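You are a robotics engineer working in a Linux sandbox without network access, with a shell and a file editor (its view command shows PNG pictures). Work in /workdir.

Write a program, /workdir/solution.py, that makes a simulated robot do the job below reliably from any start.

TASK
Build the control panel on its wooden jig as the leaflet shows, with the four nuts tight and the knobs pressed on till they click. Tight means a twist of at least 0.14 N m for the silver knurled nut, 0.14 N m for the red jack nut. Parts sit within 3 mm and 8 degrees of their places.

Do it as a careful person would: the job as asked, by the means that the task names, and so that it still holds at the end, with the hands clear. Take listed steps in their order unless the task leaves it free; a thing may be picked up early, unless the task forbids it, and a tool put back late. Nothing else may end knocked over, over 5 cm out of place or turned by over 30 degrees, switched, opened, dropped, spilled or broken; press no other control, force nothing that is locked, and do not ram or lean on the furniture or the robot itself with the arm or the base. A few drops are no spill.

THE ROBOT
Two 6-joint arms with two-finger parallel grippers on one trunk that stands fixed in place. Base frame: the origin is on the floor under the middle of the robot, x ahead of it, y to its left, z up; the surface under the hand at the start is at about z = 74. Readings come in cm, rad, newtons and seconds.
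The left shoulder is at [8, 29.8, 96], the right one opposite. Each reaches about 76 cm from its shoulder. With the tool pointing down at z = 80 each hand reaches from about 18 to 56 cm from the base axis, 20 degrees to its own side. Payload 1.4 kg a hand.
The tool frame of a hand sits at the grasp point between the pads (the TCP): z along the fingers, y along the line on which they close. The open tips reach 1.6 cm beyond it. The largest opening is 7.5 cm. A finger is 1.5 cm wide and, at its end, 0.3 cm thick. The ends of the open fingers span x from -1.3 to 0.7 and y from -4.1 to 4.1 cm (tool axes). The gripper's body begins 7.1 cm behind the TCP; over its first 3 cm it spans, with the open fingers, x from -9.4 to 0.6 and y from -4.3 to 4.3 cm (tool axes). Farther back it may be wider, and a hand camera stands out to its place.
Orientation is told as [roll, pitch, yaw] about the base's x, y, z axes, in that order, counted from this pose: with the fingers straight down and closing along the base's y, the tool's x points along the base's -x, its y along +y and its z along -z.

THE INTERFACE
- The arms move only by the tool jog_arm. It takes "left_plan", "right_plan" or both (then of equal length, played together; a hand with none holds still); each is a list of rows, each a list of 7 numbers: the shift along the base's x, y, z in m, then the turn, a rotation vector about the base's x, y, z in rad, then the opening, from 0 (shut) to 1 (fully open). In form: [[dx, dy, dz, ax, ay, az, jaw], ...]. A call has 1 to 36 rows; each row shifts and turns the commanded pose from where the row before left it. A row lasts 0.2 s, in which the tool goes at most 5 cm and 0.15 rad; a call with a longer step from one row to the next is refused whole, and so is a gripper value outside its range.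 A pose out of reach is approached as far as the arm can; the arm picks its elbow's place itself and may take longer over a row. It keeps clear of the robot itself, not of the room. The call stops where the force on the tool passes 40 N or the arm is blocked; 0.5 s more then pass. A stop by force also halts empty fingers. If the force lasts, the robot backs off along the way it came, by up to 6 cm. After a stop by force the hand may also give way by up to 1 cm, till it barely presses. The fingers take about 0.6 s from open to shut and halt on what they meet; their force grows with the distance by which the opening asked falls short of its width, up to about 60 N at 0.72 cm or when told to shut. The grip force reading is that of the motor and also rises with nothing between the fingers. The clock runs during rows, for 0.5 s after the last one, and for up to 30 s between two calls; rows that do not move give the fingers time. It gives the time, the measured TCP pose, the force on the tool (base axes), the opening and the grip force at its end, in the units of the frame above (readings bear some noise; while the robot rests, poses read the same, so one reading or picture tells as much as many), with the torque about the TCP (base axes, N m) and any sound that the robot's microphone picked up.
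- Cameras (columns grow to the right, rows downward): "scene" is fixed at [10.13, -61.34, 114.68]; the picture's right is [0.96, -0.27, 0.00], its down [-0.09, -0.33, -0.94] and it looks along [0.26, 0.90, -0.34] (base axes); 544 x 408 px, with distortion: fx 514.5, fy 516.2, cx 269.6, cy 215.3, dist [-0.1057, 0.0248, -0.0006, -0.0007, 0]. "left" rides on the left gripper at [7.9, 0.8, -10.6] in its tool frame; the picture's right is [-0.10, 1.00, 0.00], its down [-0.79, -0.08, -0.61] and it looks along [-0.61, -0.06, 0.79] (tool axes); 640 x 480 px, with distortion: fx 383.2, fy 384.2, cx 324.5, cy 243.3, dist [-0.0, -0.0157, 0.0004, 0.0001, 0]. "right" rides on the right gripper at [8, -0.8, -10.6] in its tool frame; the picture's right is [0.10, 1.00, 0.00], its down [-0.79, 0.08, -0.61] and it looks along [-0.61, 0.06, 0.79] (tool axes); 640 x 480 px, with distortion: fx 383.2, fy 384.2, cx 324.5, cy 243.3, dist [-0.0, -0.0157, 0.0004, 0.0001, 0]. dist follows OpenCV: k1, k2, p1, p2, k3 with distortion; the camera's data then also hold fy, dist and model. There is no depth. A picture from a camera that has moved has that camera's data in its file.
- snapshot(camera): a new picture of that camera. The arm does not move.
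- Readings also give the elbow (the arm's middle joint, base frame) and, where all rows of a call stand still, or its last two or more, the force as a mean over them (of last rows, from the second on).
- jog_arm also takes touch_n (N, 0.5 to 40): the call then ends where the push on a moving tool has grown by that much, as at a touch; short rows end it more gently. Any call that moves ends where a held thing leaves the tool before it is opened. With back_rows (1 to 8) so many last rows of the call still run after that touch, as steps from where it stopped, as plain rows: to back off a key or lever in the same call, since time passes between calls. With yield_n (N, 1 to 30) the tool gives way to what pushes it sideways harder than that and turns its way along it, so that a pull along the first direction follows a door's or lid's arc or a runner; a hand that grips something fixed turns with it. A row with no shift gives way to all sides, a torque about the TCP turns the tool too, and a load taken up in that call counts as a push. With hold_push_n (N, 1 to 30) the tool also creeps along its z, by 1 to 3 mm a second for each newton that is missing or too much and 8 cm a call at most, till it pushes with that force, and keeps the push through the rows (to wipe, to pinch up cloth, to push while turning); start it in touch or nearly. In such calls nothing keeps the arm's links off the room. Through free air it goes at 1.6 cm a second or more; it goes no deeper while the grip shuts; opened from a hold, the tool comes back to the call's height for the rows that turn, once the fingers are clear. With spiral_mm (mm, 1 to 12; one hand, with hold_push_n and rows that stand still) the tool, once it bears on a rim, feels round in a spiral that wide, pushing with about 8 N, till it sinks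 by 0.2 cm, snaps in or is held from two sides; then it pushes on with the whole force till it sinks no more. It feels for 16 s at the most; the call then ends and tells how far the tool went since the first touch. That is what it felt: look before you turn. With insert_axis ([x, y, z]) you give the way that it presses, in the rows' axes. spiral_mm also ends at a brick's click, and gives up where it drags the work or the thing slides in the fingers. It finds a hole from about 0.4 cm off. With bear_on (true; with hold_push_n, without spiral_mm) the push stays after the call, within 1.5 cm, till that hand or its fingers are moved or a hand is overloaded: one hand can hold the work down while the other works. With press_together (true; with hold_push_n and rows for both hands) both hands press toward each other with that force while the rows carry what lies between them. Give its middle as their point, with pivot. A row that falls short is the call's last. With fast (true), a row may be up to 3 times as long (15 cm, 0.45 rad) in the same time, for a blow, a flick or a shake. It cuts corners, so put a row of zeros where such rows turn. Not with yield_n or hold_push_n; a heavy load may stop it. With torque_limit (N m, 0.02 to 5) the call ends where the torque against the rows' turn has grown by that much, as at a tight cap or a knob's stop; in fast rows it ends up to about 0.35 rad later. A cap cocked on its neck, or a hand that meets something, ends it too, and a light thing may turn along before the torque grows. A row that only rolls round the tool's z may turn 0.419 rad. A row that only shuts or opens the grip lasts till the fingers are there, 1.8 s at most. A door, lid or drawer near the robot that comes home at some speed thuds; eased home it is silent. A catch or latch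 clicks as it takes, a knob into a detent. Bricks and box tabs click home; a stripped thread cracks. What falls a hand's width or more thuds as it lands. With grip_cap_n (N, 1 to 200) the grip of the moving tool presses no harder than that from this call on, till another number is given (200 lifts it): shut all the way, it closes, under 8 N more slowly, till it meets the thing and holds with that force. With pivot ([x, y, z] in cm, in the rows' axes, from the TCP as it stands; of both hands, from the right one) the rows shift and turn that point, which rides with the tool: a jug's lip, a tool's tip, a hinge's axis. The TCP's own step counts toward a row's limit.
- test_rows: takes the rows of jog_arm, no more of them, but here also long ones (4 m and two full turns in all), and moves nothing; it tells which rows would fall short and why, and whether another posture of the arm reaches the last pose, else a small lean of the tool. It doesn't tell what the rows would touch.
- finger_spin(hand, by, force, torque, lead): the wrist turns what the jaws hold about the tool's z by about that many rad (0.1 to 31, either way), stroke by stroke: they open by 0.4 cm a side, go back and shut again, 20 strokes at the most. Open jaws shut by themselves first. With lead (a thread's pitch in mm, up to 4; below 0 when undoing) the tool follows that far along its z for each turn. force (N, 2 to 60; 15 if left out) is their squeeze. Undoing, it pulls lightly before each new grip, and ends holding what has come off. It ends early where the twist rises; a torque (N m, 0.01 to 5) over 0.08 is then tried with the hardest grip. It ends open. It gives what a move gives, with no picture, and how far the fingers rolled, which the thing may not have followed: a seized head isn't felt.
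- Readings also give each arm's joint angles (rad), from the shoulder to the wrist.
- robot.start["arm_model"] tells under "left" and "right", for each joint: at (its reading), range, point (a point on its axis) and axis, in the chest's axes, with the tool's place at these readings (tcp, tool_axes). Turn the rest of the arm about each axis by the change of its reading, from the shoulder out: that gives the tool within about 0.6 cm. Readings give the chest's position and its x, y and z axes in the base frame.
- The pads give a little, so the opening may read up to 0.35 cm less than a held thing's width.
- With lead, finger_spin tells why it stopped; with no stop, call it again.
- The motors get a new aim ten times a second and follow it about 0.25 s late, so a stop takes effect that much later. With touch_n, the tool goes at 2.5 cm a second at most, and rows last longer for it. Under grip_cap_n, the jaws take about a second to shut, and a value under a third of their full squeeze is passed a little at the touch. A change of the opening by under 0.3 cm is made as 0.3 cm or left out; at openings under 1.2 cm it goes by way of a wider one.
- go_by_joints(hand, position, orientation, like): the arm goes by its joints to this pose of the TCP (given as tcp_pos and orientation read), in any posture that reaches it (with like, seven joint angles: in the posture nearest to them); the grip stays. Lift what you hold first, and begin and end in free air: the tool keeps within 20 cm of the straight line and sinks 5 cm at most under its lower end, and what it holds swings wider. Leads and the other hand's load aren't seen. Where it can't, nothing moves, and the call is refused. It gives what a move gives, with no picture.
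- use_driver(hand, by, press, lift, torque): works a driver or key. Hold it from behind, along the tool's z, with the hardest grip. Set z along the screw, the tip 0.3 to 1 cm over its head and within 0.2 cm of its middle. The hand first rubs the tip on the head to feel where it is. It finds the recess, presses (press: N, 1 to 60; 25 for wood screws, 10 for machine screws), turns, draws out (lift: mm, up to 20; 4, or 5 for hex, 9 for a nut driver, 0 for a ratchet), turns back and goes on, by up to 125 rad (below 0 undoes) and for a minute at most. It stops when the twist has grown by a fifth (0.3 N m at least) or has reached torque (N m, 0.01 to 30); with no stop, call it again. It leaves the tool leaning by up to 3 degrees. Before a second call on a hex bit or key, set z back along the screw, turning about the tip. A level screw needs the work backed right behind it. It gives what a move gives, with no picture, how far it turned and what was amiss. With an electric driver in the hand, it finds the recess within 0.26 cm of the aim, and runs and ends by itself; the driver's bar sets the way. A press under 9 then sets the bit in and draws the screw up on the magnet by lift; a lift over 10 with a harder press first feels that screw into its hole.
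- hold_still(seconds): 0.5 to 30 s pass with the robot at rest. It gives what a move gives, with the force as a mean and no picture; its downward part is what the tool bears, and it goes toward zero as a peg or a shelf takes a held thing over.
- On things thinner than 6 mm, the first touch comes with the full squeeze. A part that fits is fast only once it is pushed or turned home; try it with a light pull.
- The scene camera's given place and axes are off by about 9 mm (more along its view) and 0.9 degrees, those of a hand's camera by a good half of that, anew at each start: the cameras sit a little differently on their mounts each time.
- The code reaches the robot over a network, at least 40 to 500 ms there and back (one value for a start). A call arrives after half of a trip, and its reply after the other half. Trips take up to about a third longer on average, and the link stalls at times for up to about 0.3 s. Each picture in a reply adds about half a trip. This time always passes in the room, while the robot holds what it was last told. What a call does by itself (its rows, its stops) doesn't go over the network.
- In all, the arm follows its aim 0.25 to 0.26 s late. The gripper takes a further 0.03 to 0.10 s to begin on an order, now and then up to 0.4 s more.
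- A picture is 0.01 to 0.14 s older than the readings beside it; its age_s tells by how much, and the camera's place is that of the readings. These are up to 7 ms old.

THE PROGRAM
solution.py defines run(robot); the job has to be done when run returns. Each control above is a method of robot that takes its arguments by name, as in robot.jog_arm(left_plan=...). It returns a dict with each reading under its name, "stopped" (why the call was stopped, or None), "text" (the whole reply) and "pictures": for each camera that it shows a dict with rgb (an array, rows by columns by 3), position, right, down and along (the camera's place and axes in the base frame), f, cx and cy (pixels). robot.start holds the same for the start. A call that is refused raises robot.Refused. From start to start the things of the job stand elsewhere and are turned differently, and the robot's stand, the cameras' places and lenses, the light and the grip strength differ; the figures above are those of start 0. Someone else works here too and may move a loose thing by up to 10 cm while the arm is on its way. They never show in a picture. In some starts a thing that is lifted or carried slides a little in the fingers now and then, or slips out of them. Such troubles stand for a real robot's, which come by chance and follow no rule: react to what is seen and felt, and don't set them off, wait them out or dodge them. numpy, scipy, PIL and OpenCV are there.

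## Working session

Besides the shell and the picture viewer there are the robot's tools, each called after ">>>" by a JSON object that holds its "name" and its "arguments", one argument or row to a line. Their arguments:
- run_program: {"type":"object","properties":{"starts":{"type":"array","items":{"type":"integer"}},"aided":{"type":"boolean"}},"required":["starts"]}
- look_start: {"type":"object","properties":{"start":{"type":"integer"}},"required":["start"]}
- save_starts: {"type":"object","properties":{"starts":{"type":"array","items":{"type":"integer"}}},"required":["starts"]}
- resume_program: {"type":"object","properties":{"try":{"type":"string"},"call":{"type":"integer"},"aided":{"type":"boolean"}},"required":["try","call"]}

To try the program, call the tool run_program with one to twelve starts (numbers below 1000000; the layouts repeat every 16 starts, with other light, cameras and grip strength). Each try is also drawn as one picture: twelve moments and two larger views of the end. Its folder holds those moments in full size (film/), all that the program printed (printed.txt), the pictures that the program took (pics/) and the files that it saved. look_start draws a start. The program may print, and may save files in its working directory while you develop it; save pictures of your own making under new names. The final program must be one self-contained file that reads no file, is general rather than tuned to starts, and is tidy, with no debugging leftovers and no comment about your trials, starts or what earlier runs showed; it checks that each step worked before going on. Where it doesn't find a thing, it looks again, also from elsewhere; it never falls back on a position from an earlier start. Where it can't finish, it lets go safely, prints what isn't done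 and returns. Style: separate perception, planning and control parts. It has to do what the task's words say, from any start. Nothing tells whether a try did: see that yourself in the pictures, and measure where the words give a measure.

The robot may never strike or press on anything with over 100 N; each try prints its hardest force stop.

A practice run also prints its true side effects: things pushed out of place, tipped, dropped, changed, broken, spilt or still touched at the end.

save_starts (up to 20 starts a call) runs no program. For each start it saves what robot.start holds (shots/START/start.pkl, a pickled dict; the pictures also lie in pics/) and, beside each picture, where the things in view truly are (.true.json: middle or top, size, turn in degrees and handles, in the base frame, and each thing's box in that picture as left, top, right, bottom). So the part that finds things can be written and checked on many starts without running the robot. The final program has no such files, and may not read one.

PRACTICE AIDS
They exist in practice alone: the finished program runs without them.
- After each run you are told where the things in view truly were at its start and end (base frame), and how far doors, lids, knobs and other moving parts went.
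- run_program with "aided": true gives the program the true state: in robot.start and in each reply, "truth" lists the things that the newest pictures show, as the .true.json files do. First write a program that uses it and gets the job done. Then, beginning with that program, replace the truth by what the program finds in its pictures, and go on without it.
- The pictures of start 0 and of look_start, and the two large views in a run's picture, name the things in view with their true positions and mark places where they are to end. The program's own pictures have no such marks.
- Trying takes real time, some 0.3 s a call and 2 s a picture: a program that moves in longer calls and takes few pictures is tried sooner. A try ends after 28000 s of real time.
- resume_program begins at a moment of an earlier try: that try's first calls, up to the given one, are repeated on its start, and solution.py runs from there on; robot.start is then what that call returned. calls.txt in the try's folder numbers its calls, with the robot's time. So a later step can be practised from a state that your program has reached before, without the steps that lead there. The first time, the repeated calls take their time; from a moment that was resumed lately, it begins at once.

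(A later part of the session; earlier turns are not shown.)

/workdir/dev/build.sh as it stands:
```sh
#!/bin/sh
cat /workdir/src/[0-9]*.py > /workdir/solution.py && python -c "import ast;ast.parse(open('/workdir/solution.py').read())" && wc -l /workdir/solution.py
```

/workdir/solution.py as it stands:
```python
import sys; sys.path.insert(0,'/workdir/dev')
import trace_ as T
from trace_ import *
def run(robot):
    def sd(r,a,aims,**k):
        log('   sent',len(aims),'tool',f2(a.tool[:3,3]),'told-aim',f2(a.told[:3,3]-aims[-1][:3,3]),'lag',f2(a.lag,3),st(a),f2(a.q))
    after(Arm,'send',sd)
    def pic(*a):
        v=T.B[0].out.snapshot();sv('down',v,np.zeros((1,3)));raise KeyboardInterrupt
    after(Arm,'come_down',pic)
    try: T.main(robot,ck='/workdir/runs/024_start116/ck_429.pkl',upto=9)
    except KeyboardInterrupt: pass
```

View /workdir/v/a.png

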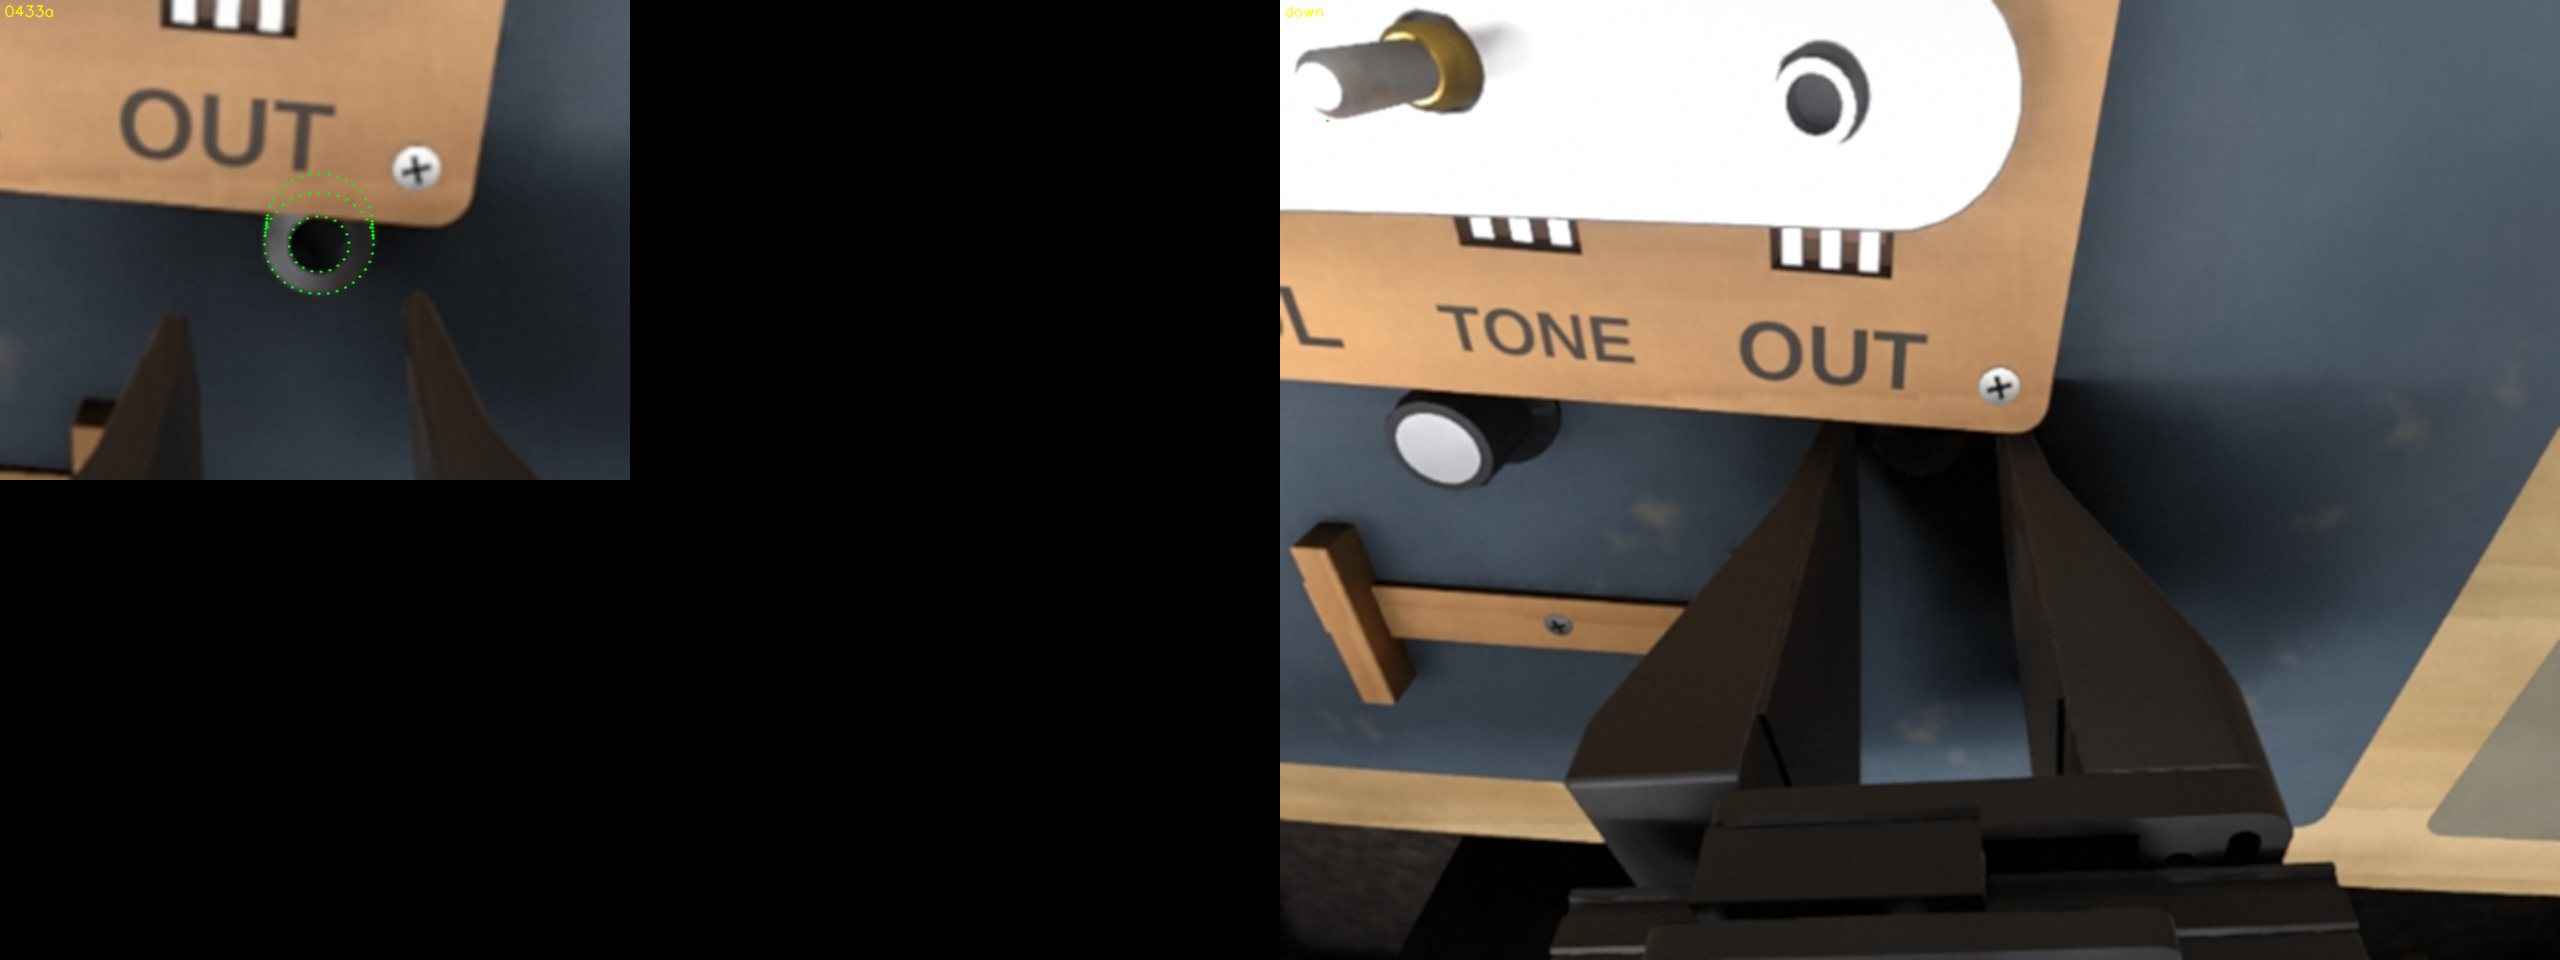

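```bash
cd /workdir; dev/build.sh; awk 'length>125' solution.py | cut -c1-150
```

```text
2022 /workdir/solution.py
        row = sum(cv2.warpAffine(holes, np.array([[1, 0, -dy], [0, 1, -dx]]), holes.shape[::-1]) for dx, dy, _ in offsets) / 4
            part = name_part(place, [kind for kind, one in zip(SIGNATURES, own) if one > 0.6 * own.max()], views, covers + found)
    return max((fit_part(kind, shift(z=z) @ seat, [view], information, (5, 3, 2, 2), covers) for z in heights), key=Fit.share)
        costs = visit_costs(bench, arm, tools, kind.width + 1.2, (), 3 * UP) + 0.1 * np.abs(np.arctan2(frames[:, 1, 0], frames[:, 0, 0]))
```

>>> {"name": "run_program", "arguments": {
  "starts": [200,205]
}}

```text
start 200: the program ran to its end; ended at 1096 s after 391 calls; force stops 0; side effects: none; picture: runs/033_start200/film.png
truly, at the start (base frame, cm): large volume potentiometer middle [43.5, 8.6, 75.8], turned 128.0 degrees; large volume potentiometer middle [51.1, 0.6, 75.8], turned -91.0 degrees; blue tone potentiometer middle [51.4, -8.5, 75.8], turned 172.0 degrees; black jack socket middle [35.6, 3.1, 75.0], turned -85.0 degrees; tapered control panel middle [28.5, -9.0, 74.8], turned -82.0 degrees; silver knurled nut middle [39.7, -20.5, 74.4], turned -70.0 degrees; silver knurled nut middle [56.8, -20.6, 74.4], turned 145.0 degrees; silver knurled nut middle [32.1, -31.2, 74.4], turned 98.0 degrees; red jack nut middle [35.6, -14.0, 74.4], turned 154.0 degrees; black skirted knob middle [37.8, -8.2, 74.9], turned -171.0 degrees; black skirted knob middle [57.3, -13.9, 74.9], turned 172.0 degrees; black skirted knob middle [48.0, -27.3, 74.9], turned 163.0 degrees; steel pole piece middle [37.0, -33.0, 75.8], turned -90.0 degrees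; steel pole piece middle [41.0, -33.0, 75.8], turned -90.0 degrees; steel pole piece middle [45.0, -33.0, 75.8], turned -90.0 degrees; steel pole piece middle [37.0, -37.0, 75.8], turned -90.0 degrees
truly, at the end (base frame, cm): large volume potentiometer middle [41.2, 2.2, 78.3], turned -162.0 degrees; blue tone potentiometer middle [51.4, -8.5, 75.8], turned 172.0 degrees; black jack socket middle [35.6, 3.1, 75.0], turned -85.0 degrees; tapered control panel middle [28.5, -9.0, 74.8], turned -82.0 degrees; silver knurled nut middle [39.7, -20.5, 74.4], turned -70.0 degrees; silver knurled nut middle [56.8, -20.6, 74.4], turned 145.0 degrees; silver knurled nut middle [32.1, -31.2, 74.4], turned 98.0 degrees; red jack nut middle [35.6, -14.0, 74.4], turned 154.0 degrees; black skirted knob middle [37.8, -8.2, 74.9], turned -171.0 degrees; black skirted knob middle [48.0, -27.3, 74.9], turned 163.0 degrees; green pickup base middle [31.3, -50.5, 76.2], turned -90.0 degrees; steel pole piece middle [37.0, -37.0, 75.8], turned -90.0 degrees; steel pole piece middle [37.0, -33.0, 75.8], turned -90.0 degrees; steel pole piece middle [41.0, -37.0, 75.8], turned -90.0 degrees; steel pole piece middle [41.0, -33.0, 75.8], turned -90.0 degrees; steel pole piece middle [45.0, -37.0, 75.8], turned -90.0 degrees
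Mishap: stopped in row 20 (left hand): the held thing left the tool; the commanded pose is now the measured one
Mishap: no volume potentiometer is to be seen
Mishap: no volume potentiometer is to be seen
Mishap: no volume potentiometer is to be seen
Mishap: no volume potentiometer is to be seen
Mishap: no volume potentiometer is to be seen
Mishap: no volume potentiometer is to be seen
Not done: volume potentiometer in pocket 2, tone potentiometer in pocket 3, jack socket in pocket 4, plate, silver nut at hole 1, silver nut at hole 2, silver nut at hole 3, red nut at hole 4, knob on shaft 1, knob on shaft 2, knob on shaft 3

start 205: the program ran to its end; ended at 1746 s after 900 calls; force stops 1, the hardest at 40 N; side effects: none; picture: runs/033_start205/film.png
truly, at the start (base frame, cm): large volume potentiometer middle [33.1, 21.5, 75.8], turned 35.0 degrees; large volume potentiometer middle [54.9, 4.4, 75.8], turned -112.0 degrees; blue tone potentiometer middle [59.7, -1.2, 75.8], turned 114.0 degrees; black jack socket middle [63.5, 10.5, 75.0], turned 139.0 degrees; tapered control panel middle [36.1, 6.5, 75.1], turned -94.0 degrees; silver knurled nut middle [43.0, 3.9, 74.4], turned -21.0 degrees; silver knurled nut middle [49.2, -14.2, 74.4], turned -3.0 degrees; silver knurled nut middle [45.1, -8.2, 74.4], turned 15.0 degrees; red jack nut middle [55.8, 13.5, 74.4], turned 47.0 degrees; black skirted knob middle [52.5, 18.5, 74.9], turned 94.0 degrees; black skirted knob middle [52.7, 23.5, 74.9], turned 26.0 degrees; black skirted knob middle [62.9, -10.3, 74.9], turned 72.0 degrees; steel pole piece middle [42.0, -23.0, 75.8], turned -90.0 degrees; steel pole piece middle [46.0, -23.0, 75.8], turned -90.0 degrees; steel pole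 piece middle [42.0, -27.0, 75.8], turned -90.0 degrees; steel pole piece middle [50.0, -23.0, 75.8], turned -90.0 degrees
truly, at the end (base frame, cm): large volume potentiometer middle [48.4, 11.6, 77.7], turned -92.0 degrees; large volume potentiometer middle [48.4, 7.2, 77.7], turned -92.0 degrees; blue tone potentiometer middle [48.4, 2.8, 77.7], turned -92.0 degrees; black jack socket middle [48.3, -1.6, 76.9], turned -93.0 degrees; tapered control panel middle [49.0, 5.0, 77.4], turned -90.0 degrees; silver knurled nut middle [49.0, 2.8, 77.9], turned -41.0 degrees; silver knurled nut middle [49.0, 7.2, 77.9], turned 28.0 degrees; red jack nut middle [49.0, -1.6, 77.9], turned 29.0 degrees; black skirted knob middle [49.0, 7.2, 79.4], turned 73.0 degrees; black skirted knob middle [48.9, 11.6, 79.4], turned 16.0 degrees; green pickup base middle [36.3, -40.5, 76.2], turned -90.0 degrees; grey bar magnet middle [37.5, -56.5, 74.4], turned -90.0 degrees; steel pole piece middle [42.0, -27.0, 75.8], turned -90.0 degrees; grey bar magnet middle [42.5, -56.5, 74.4], turned -90.0 degrees; short spreader middle [51.0, 50.8, 76.4], turned 0.0 degrees; steel pole piece middle [42.0, -23.0, 75.8], turned -90.0 degrees
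Mishap: the left arm can't get where it should
Mishap: the left arm can't get where it should
Mishap: the left arm can't get where it should
Mishap: the left arm can't get where it should
Mishap: the left arm can't get where it should
Mishap: the left arm can't get where it should
Mishap: stopped in row 36 (left hand): the force on the tool passed its limit at 40 N (the readings are from after the stop); the commanded pose is now the measured one
Mishap: the left arm can't get where it should
Mishap: the left arm can't get where it should
Mishap: the left arm can't get where it should
Mishap: the left arm can't get where it should
Mishap: the plate isn't at its place
The control panel is built.
```

```bash
cd /workdir; ls; wc -l src/*; ls runs | tail -30; cat dev/sol_dev.py; cat dev/build.sh
```

```text
bev0.py
crop.py
dev
kin0.py
kin1.py
mm.py
mont.py
pics
runs
sh.py
shots
solution.py
src
start0
tr.py
v
  147 src/10_geometry.py
  135 src/20_arm_model.py
  125 src/30_things.py
  282 src/40_views.py
   59 src/45_parts.py
  226 src/50_search.py
  144 src/60_planning.py
  247 src/65_grips.py
  164 src/70_arm.py
  101 src/80_skills.py
  158 src/85_handling.py
  234 src/90_job.py
 2022 total
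023_start106
023_start107
023_start109
023_start110
023_start111
023_start96
023_start97
023_start99
024_start112
024_start114
024_start115
024_start116
024_start118
024_start119
024_start120
024_start121
024_start123
024_start127
025_start123
026_start123
027_start123
028_start123
029_start115
029_start119
029_start123
030_start115
031_start119
032_start116
033_start200
033_start205
import sys; sys.path.insert(0,'/workdir/dev')
import trace_ as T
def run(robot): T.main(robot)
#!/bin/sh
cat /workdir/src/[0-9]*.py > /workdir/solution.py && python -c "import ast;ast.parse(open('/workdir/solution.py').read())" && wc -l /workdir/solution.py
```

```bash
cd /workdir; cat src/10_geometry.py src/20_arm_model.py src/30_things.py
```

```text
"""Builds the guitar control panel on its jig: parts, plate, nuts, knobs.

Lengths are in cm and angles in rad. All places are told in the jig's frame: the origin is the
middle of the jig's top, x points away from the robot, y to its left and z up. Each arm is
calibrated against the jig from its own camera, so readings are never trusted on their own.
"""
from contextlib import suppress
from dataclasses import dataclass, field, replace
from functools import cached_property, partial
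from itertools import chain, islice, product

import cv2
import numpy as np
from scipy.spatial.transform import Rotation

# ======================================================================================
# Geometry
# ======================================================================================

UP = np.array([0.0, 0.0, 1.0])


def turn(vector):
    return cv2.Rodrigues(np.asarray(vector, float))[0]


def turn_about(axis, angle):
    """Rotations about the x, y or z axis (0, 1, 2) for an array of angles."""
    angle = np.asarray(angle, float)
    a, b = (axis + 1) % 3, (axis + 2) % 3
    out = np.zeros(angle.shape + (3, 3))
    out[..., axis, axis] = 1
    out[..., a, a] = out[..., b, b] = np.cos(angle)
    out[..., b, a] = np.sin(angle)
    out[..., a, b] = -np.sin(angle)
    return out


def pose(rotation=np.eye(3), place=(0, 0, 0)):
    rotation, place = np.asarray(rotation, float), np.asarray(place, float)
    out = np.zeros(np.broadcast_shapes(rotation.shape[:-2], place.shape[:-1]) + (4, 4))
    out[..., :3, :3], out[..., :3, 3], out[..., 3, 3] = rotation, place, 1
    return out


def shift(x=0.0, y=0.0, z=0.0):
    return pose(place=(x, y, z))


def upright(place, yaw=0.0):
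    return pose(turn_about(2, yaw), place)


def inverse(frame):
    return np.linalg.inv(frame)


def carry(frame, points):
    return np.asarray(points) @ frame[:3, :3].T + frame[:3, 3]


def twist(six):
    return pose(turn(six[3:6]), six[:3])


def untwist(frame):
    return np.concatenate([frame[..., :3, 3], Rotation.from_matrix(frame[..., :3, :3]).as_rotvec()], -1)


def heading(frame):
    return np.arctan2(frame[1, 0], frame[0, 0])


def lean(frame):
    return np.arccos(np.clip(frame[2, 2], -1, 1))


def is_at(frame, seat, tolerance=0.2):
    gap = untwist(inverse(seat) @ frame)
    return norm(gap[:3]) < tolerance and norm(gap[3:]) < 0.12


def wrap(angle):
    return (angle + np.pi) % (2 * np.pi) - np.pi


def norm(vector):
    return np.linalg.norm(vector, axis=-1)


def unit(vector):
    return vector / np.maximum(norm(vector), 1e-9)[..., None]


def hand_turn(yaw, tilt=0.0):
    """The tool pointing down, turned by yaw, its fingers tilted away from the camera's side."""
    return turn_about(2, yaw) @ turn_about(1, np.pi - np.asarray(tilt))


def in_steps(start, end, stride, angle):
    """Poses along the straight way from start (left out) to end, at most so far and so much turned apart."""
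    way, swing = end[:3, 3] - start[:3, 3], Rotation.from_matrix(end[:3, :3] @ start[:3, :3].T).as_rotvec()
    count = int(max(norm(way) / stride, norm(swing) / angle)) + 1
    part = np.arange(1, count + 1)[:, None] / count
    return pose(Rotation.from_rotvec(part * swing).as_matrix() @ start[:3, :3], start[:3, 3] + part * way)


def arc(middle, radius, first=0.0, last=2 * np.pi, z=0.0):
    angle = np.linspace(first, last, 49)
    rx, ry = np.broadcast_to(radius, 2)
    return np.c_[middle[0] + rx * np.cos(angle), middle[1] + ry * np.sin(angle), np.full(49, z)]


def along(corners, count):
    """Evenly spread points on a polyline, and its directions there."""
    corners = np.array(corners, float)
    corners = np.pad(corners, ((0, 0), (0, 3 - corners.shape[1])))
    run = np.r_[0, np.cumsum(norm(np.diff(corners, axis=0)))]
    where = (np.arange(count) + 0.5) / count * run[-1]

    def at(way):
        return np.stack([np.interp(way, run, column) for column in corners.T], -1)

    return at(where), unit(at(where + 0.01) - at(where - 0.01))


def least_squares(misfit, guess, mean, information, weights=None, outlier=None, rounds=2):
    """Gauss-Newton with a Gaussian prior; misfits beyond `outlier` lose their weight."""
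    values = np.array(guess, float)
    for _ in range(rounds):
        now = misfit(values)
        slope = np.stack([(misfit(values + step) - now) / 1e-5 for step in 1e-5 * np.eye(len(values))], 1)
        base = np.ones(len(now)) if weights is None else weights
        change = np.zeros(len(values))
        for _ in range(4 if outlier else 1):
            weight = base / (1 + ((now + slope @ change) / outlier) ** 2) ** 2 if outlier else base
            total = slope.T @ (slope * weight[:, None]) + information
            change = -np.linalg.solve(total, slope.T @ (weight * now) + information @ (values - mean))
        values = values + change
    return values, total


def spread(*sigmas):
    """The information matrix of independent errors."""
    return np.diag(np.hstack(sigmas).astype(float) ** -2)


# ======================================================================================
# The arm's model
# ======================================================================================

JOINTS = [0, 1, 3, 4, 5, 6]
JOINT_LOW = np.array([-2.583, -1.536, 0.035, -1.536, 0.035, -2.059])
JOINT_HIGH = np.array([3.019, 2.059, 3.054, 1.536, 3.107, 2.059])
UPPER_ARM, FOREARM, FOREARM_KINK, WRIST_LINK = 26.4, 25.224, 0.2402, 7.4
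HUB_TO_TCP = np.array([4.4, 0.0, 16.63])
FULL_OPENING = 7.5
TIP = 1.6
FINGER_FRONT = 0.6
FINGER_BACK = [(-0.516, 1.6), (-1.753, 0.236), (-2.889, -1.5), (-4.286, -3.5), (-6.6, -7.1)]  # x, z
FINGER_THICKNESS = [(0.265, 1.6), (0.743, -1.108), (1.192, -2.2), (1.731, -3.5), (3.4, -7.1)]  # y, z


def finger_section(z):
    """How far the finger reaches back (x) and how thick it is, at a z of the tool."""
    back, thick = np.array(FINGER_BACK)[::-1], np.array(FINGER_THICKNESS)[::-1]
    return np.interp(z, back[:, 1], back[:, 0]), np.interp(z, thick[:, 1], thick[:, 0])


class Linkage:
    """Closed-form kinematics of one arm in the robot's base frame."""

    def __init__(self, side, chest):
        self.sense = -1 if side == "left" else 1
        self.root = np.array(chest) + [6, -30 * self.sense, 0]
        swing = (-0.4958, -0.5472, 1.6008) if side == "left" else (-0.5332, -0.4831, 1.4148)
        self.mount = pose(turn(swing), (7.95, -0.78 * self.sense, -10.63 if side == "left" else -10.77))

    def forward(self, q, stretch=(0, 0)):
        """The tool's pose, and the places of shoulder, elbow, wrist and hub."""
        pitch = np.cumsum(q[..., 1:4], -1) - [0, FOREARM_KINK, 0]
        links = np.array([UPPER_ARM + stretch[0], FOREARM + stretch[1], WRIST_LINK])
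        steps = np.stack([links * np.sin(pitch), 0 * pitch, links * np.cos(pitch)], -1)
        steps = np.concatenate([np.broadcast_to([2.0, 0, 0], steps[..., :1, :].shape), steps], -2)
        slew = turn_about(2, self.sense * q[..., 0])
        places = self.root + np.cumsum(steps, -2) @ np.swapaxes(slew, -1, -2)
        axes = (slew @ turn_about(1, pitch[..., 2]) @ turn_about(0, self.sense * (q[..., 4] - np.pi / 2))
                @ turn_about(2, self.sense * q[..., 5]))
        return pose(axes, places[..., 3, :] + axes @ HUB_TO_TCP), places

    def backward(self, tool, stretch=(0, 0), least_bend=0.0):
        """Joint angles for tool poses; out of reach, the elbow keeps its least bend."""
        hub = tool[..., :3, 3] - tool[..., :3, :3] @ HUB_TO_TCP - self.root
        slew = np.arctan2(hub[..., 1], hub[..., 0])
        axes = turn_about(2, -slew) @ tool[..., :3, :3]
        pitch = np.arctan2(axes[..., 0, 2], axes[..., 2, 2]) % (2 * np.pi)
        out = np.hypot(hub[..., 0], hub[..., 1]) - 2 - WRIST_LINK * np.sin(pitch)
        high = hub[..., 2] - WRIST_LINK * np.cos(pitch)
        upper, fore = UPPER_ARM + stretch[0], FOREARM + stretch[1]
        bend = np.arccos(np.clip((out ** 2 + high ** 2 - upper ** 2 - fore ** 2) / (2 * upper * fore), -1, 1))
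        bend = np.maximum(bend, least_bend)
        shoulder = np.arctan2(out, high) - np.arctan2(fore * np.sin(bend), upper + fore * np.cos(bend))
        elbow = bend + FOREARM_KINK
        return np.stack([self.sense * slew, shoulder, elbow, pitch - shoulder - elbow,
                         np.pi / 2 - self.sense * np.arcsin(np.clip(axes[..., 1, 2], -1, 1)),
                         self.sense * np.arctan2(axes[..., 1, 0], axes[..., 1, 1])], -1)

    def levers(self, q):
        """Roughly how hard the arm's weight pulls on the four joints that bear it."""
        tool, places = self.forward(q * [0, 1, 1, 1, 1, 1])
        hand = tool[..., :3, 3] + tool[..., :3, :3] @ [-3.0, 0, -10]
        return np.stack([places[..., 2, 0] - 40, places[..., 2, 0] - places[..., 1, 0] - 20,
                         hand[..., 0] - places[..., 2, 0], hand[..., 1] - places[..., 3, 1]], -1) / 20


class Calibration:
    """Where one arm truly is over the jig, learnt from its camera's sightings of the jig."""

    STAND, OFFSET, MOUNT, SAG, STRETCH, PLAY = (slice(0, 6), slice(6, 12), slice(12, 18),
                                                slice(18, 22), slice(22, 24), slice(24, 27))
    LOOSE_JOINTS = [0, 4, 5]

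    def __init__(self, linkage):
        self.linkage = linkage
        self.mean = np.zeros(27)
        self.mean[:3] = 40, 0, 76.5
        self.information = spread(30, 30, 0.5, 0.015, 0.015, 0.2, 0.015, 0.02, 0.02, 0.07, 0.07, 0.07,
                                  [0.4] * 3, [0.006] * 3, [0.006] * 4, [0.25] * 2, [0.0015] * 3)
        self.values = self.mean.copy()
        self.sightings = []

    @property
    def stand(self):
        """The robot's base frame."""
        return inverse(twist(self.values[self.STAND]))

    @property
    def mount(self):
        return twist(self.values[self.MOUNT]) @ self.linkage.mount

    def set_mount(self, values, information):
        self.mean[self.MOUNT] = self.values[self.MOUNT] = values
        self.information[self.MOUNT, self.MOUNT] = information

    def errors(self, q, play, values):
        error = np.broadcast_to(values[self.OFFSET], q.shape).copy()
        error[..., 1:5] += values[self.SAG] * self.linkage.levers(q)
        error[..., self.LOOSE_JOINTS] += values[self.PLAY] * play
        return error

    def forward(self, q, play=0.0, values=None):
        values = self.values if values is None else values
        tool, places = self.linkage.forward(q + self.errors(q, play, values), values[self.STRETCH])
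        stand = inverse(twist(values[self.STAND]))
        return stand @ tool, carry(stand, places)

    def backward(self, tool, play=0.0):
        true = self.linkage.backward(twist(self.values[self.STAND]) @ tool, self.values[self.STRETCH], 0.2)
        return true - self.errors(true - self.values[self.OFFSET], play, self.values)

    def slack(self, q):
        """How far joint readings are from the nearest limit, the stretched elbow included."""
        room = np.minimum(q - JOINT_LOW, JOINT_HIGH - q).min(-1)
        straight = FOREARM_KINK + max(0.0, -self.values[self.OFFSET][2])
        return np.minimum(room, (q[..., 2] - straight - 0.3) / 2)

    def learn(self, q, play, eye, covariance):
        """Takes in a camera pose over the jig; the covariance is that of the tool's pose."""
        steadiness = np.diag(np.r_[[0.03] * 3, [0.0012] * 3] ** 2)
        self.sightings.append((q, play, eye, np.linalg.inv(np.linalg.cholesky(covariance + steadiness))))
        q, play, eyes, whiten = (np.array(column) for column in zip(*self.sightings[-80:]))

        def misfit(values):
            seen = eyes @ inverse(twist(values[self.MOUNT]) @ self.linkage.mount)
            gap = untwist(inverse(self.forward(q, play, values)[0]) @ seen)
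            return (whiten @ gap[..., None]).ravel()

        first = len(q) < 8
        self.values, _ = least_squares(misfit, self.values, self.mean, self.information,
                                       outlier=None if first else 6.0, rounds=4 if first else 1)


# ======================================================================================
# The things of the job
# ======================================================================================

TABLE = -2.5
JIG_HALF = np.array([3.9, 10.0])
JIG_CORNER = 0.52
POCKET_DEPTH, SHAFT_TOP = 0.6, 3.0
POCKETS = np.array([[0.896, y, -POCKET_DEPTH] for y in (6.6, 2.2, -2.2, -6.6)])
POCKET_RADII = (1.266, 1.266, 1.266, 1.068)
SLOT_HALF_WIDTH, SLOT_LENGTH = 0.875, 2.46
LABEL_X = -2.796
VOL_STROKES = [[(-1.255, 0.382), (-1.017, -0.304)], [(-0.863, -0.292), (-0.623, 0.393)],
               arc((0.05, 0), (0.383, 0.412))[:, :2], [(0.763, 0.39), (0.763, -0.27)],
               [(0.88, -0.389), (1.32, -0.389)]]
TONE_STROKES = [[(-1.39, 0.286), (-0.88, 0.286)], [(-1.12, 0.18), (-1.12, -0.29)],
                arc((-0.419, 0), (0.292, 0.317))[:, :2], [(0.128, 0.1), (0.128, -0.29)],
                [(0.608, 0.29), (0.608, -0.1)], [(0.91, 0.24), (0.91, -0.24)],
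                [(0.98, 0.296), (1.32, 0.296)], [(0.98, 0), (1.32, 0)], [(0.98, -0.303), (1.32, -0.303)]]
OUT_STROKES = [arc((-0.886, 0.01), (0.382, 0.411))[:, :2], [(-0.166, 0.39), (-0.166, -0.1)],
               [(0.46, -0.1), (0.46, 0.39)], [(0.68, 0.396), (1.39, 0.396)], [(1.057, 0.24), (1.057, -0.39)]]
LABELS = [VOL_STROKES, VOL_STROKES, TONE_STROKES, OUT_STROKES]


@dataclass(frozen=True)
class Solid:
    """An upright prism: a box of half sizes `half` about `middle`, rounded off by `radius`."""
    radius: float
    low: float
    high: float
    half: tuple = (0.0, 0.0)
    middle: tuple = (0.0, 0.0)
    taper: float = 0.0

    def beside(self, points):
        offset = points[..., :2] - self.middle
        beyond = np.abs(offset) - self.half
        outside = norm(np.maximum(beyond, 0)) + np.minimum(beyond.max(-1), 0)
        return outside - self.radius - self.taper * np.clip(offset[..., 1], -self.half[1], self.half[1])

    def distance(self, points):
        beside = self.beside(points)
        above = np.maximum(points[..., 2] - self.high, self.low - points[..., 2])
        return np.hypot(np.maximum(beside, 0), np.maximum(above, 0)) + np.minimum(np.maximum(beside, above), 0)

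    def blocks(self, points, eye, margin):
        """Whether the sight lines from the eye to the points pass through."""
        rise = np.maximum(eye[2] - points[:, 2], 0.01)
        enter, leave = (np.clip((z - points[:, 2]) / rise, 0, 1) for z in (self.low, self.high))
        part = enter[:, None] + (leave - enter)[:, None] * np.linspace(0.03, 1, 12)
        spots = points[:, None] + part[..., None] * (eye - points)[:, None]
        return (self.beside(spots) < margin).any(1) & (points[:, 2] < self.high - 0.01)


@dataclass(frozen=True, eq=False)
class Kind:
    """A kind of thing. Round ones stand on their origin, with a tab toward -x if they have one."""
    name: str
    solids: tuple
    rings: tuple = ()
    radius: float = 0.0
    height: float = 0.0
    has_tab: bool = False

    @property
    def width(self):
        """What the fingers take between them."""
        return 2 * self.radius

    @cached_property
    def extent(self):
        """How far it reaches from its origin."""
        return max(np.hypot(norm(np.abs(solid.middle) + solid.half) + solid.radius, max(solid.high, -solid.low))
                   for solid in self.solids)


TAB = (Solid(0, 0.1, 0.31, (0.6, 0.8), (-1.45, 0)), Solid(0, 0.3, 0.43, (0.35, 0.7), (-2.0, 0)))
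POT = dict(solids=(Solid(1.2, 0, 1.4), Solid(0.435, 1.4, 2.0), Solid(0.3, 2.0, 3.55)) + TAB,
           rings=((1.2, 0.1), (1.2, 1.4), (0.435, 1.4), (0.435, 2.0), (0.21, 3.6)), radius=1.2, height=3.6, has_tab=True)
VOLUME = Kind("volume potentiometer", **POT)
TONE = Kind("tone potentiometer", **POT)
JACK = Kind("jack socket", (Solid(0.99, 0, 1.4), Solid(0.465, 1.4, 2.1)) + TAB,
            ((0.99, 0.1), (0.99, 1.4), (0.465, 1.4), (0.465, 2.1), (0.272, 2.1)), 0.99, 2.1, True)
SILVER_NUT = Kind("silver nut", (Solid(0.85, 0, 0.8),), ((0.85, 0), (0.85, 0.8), (0.467, 0.8)), 0.85, 0.8)
RED_NUT = Kind("red nut", (Solid(1.05, 0, 0.8),), ((1.05, 0), (1.05, 0.8), (0.463, 0.8)), 1.05, 0.8)
KNOB = Kind("knob", (Solid(1.34, 0, 0.2), Solid(0.96, 0.45, 1.8)), ((1.346, 0), (0.711, 1.89)), 0.96, 1.9)
PLATE_HOLES = np.array([[0.0, y, 0.0] for y in (6.6, 2.2, -2.2, -6.6)])
PLATE_THICKNESS = 0.2
PLATE = Kind("plate", (Solid(1.78, -PLATE_THICKNESS, 0, (0, 7.1), (0, -0.31), 0.0423),), radius=1.9)
JIG = Kind("jig", (Solid(JIG_CORNER, TABLE, 0, tuple(JIG_HALF - JIG_CORNER)),))
REST = Kind("plate rest", tuple(Solid(0, TABLE, TABLE + 1.0, (2.4, 0.4), (-11.2, y)) for y in (4.5, -4.5))
            + (Solid(0, TABLE, TABLE + 0.4, (0.8, 5.6), (-11.2, 0)),))
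REST_TOP = np.array([-11.2, 0, TABLE + 1.0])


@dataclass(eq=False)
class Thing:
    kind: Kind
    frame: np.ndarray = field(default_factory=lambda: np.eye(4))

    @property
    def place(self):
        return self.frame[:3, 3]

    def distance(self, points):
        local = carry(inverse(self.frame), points)
        return np.min([solid.distance(local) for solid in self.kind.solids], 0)


def lying(kind, spot, yaw):
    """The pose of a thing that lies on a level surface."""
    return upright(spot + (PLATE_THICKNESS if kind is PLATE else 0) * UP, yaw)


def hidden(points, eye, things, margin=0.0):
    """Which points the things hide from the eye."""
    covered = np.zeros(len(points), bool)
    for thing in things:
        back = inverse(thing.frame)
        local, local_eye = carry(back, points), carry(back, eye)
        for solid in thing.kind.solids:
            covered |= solid.blocks(local, local_eye, margin)
    return covered
```

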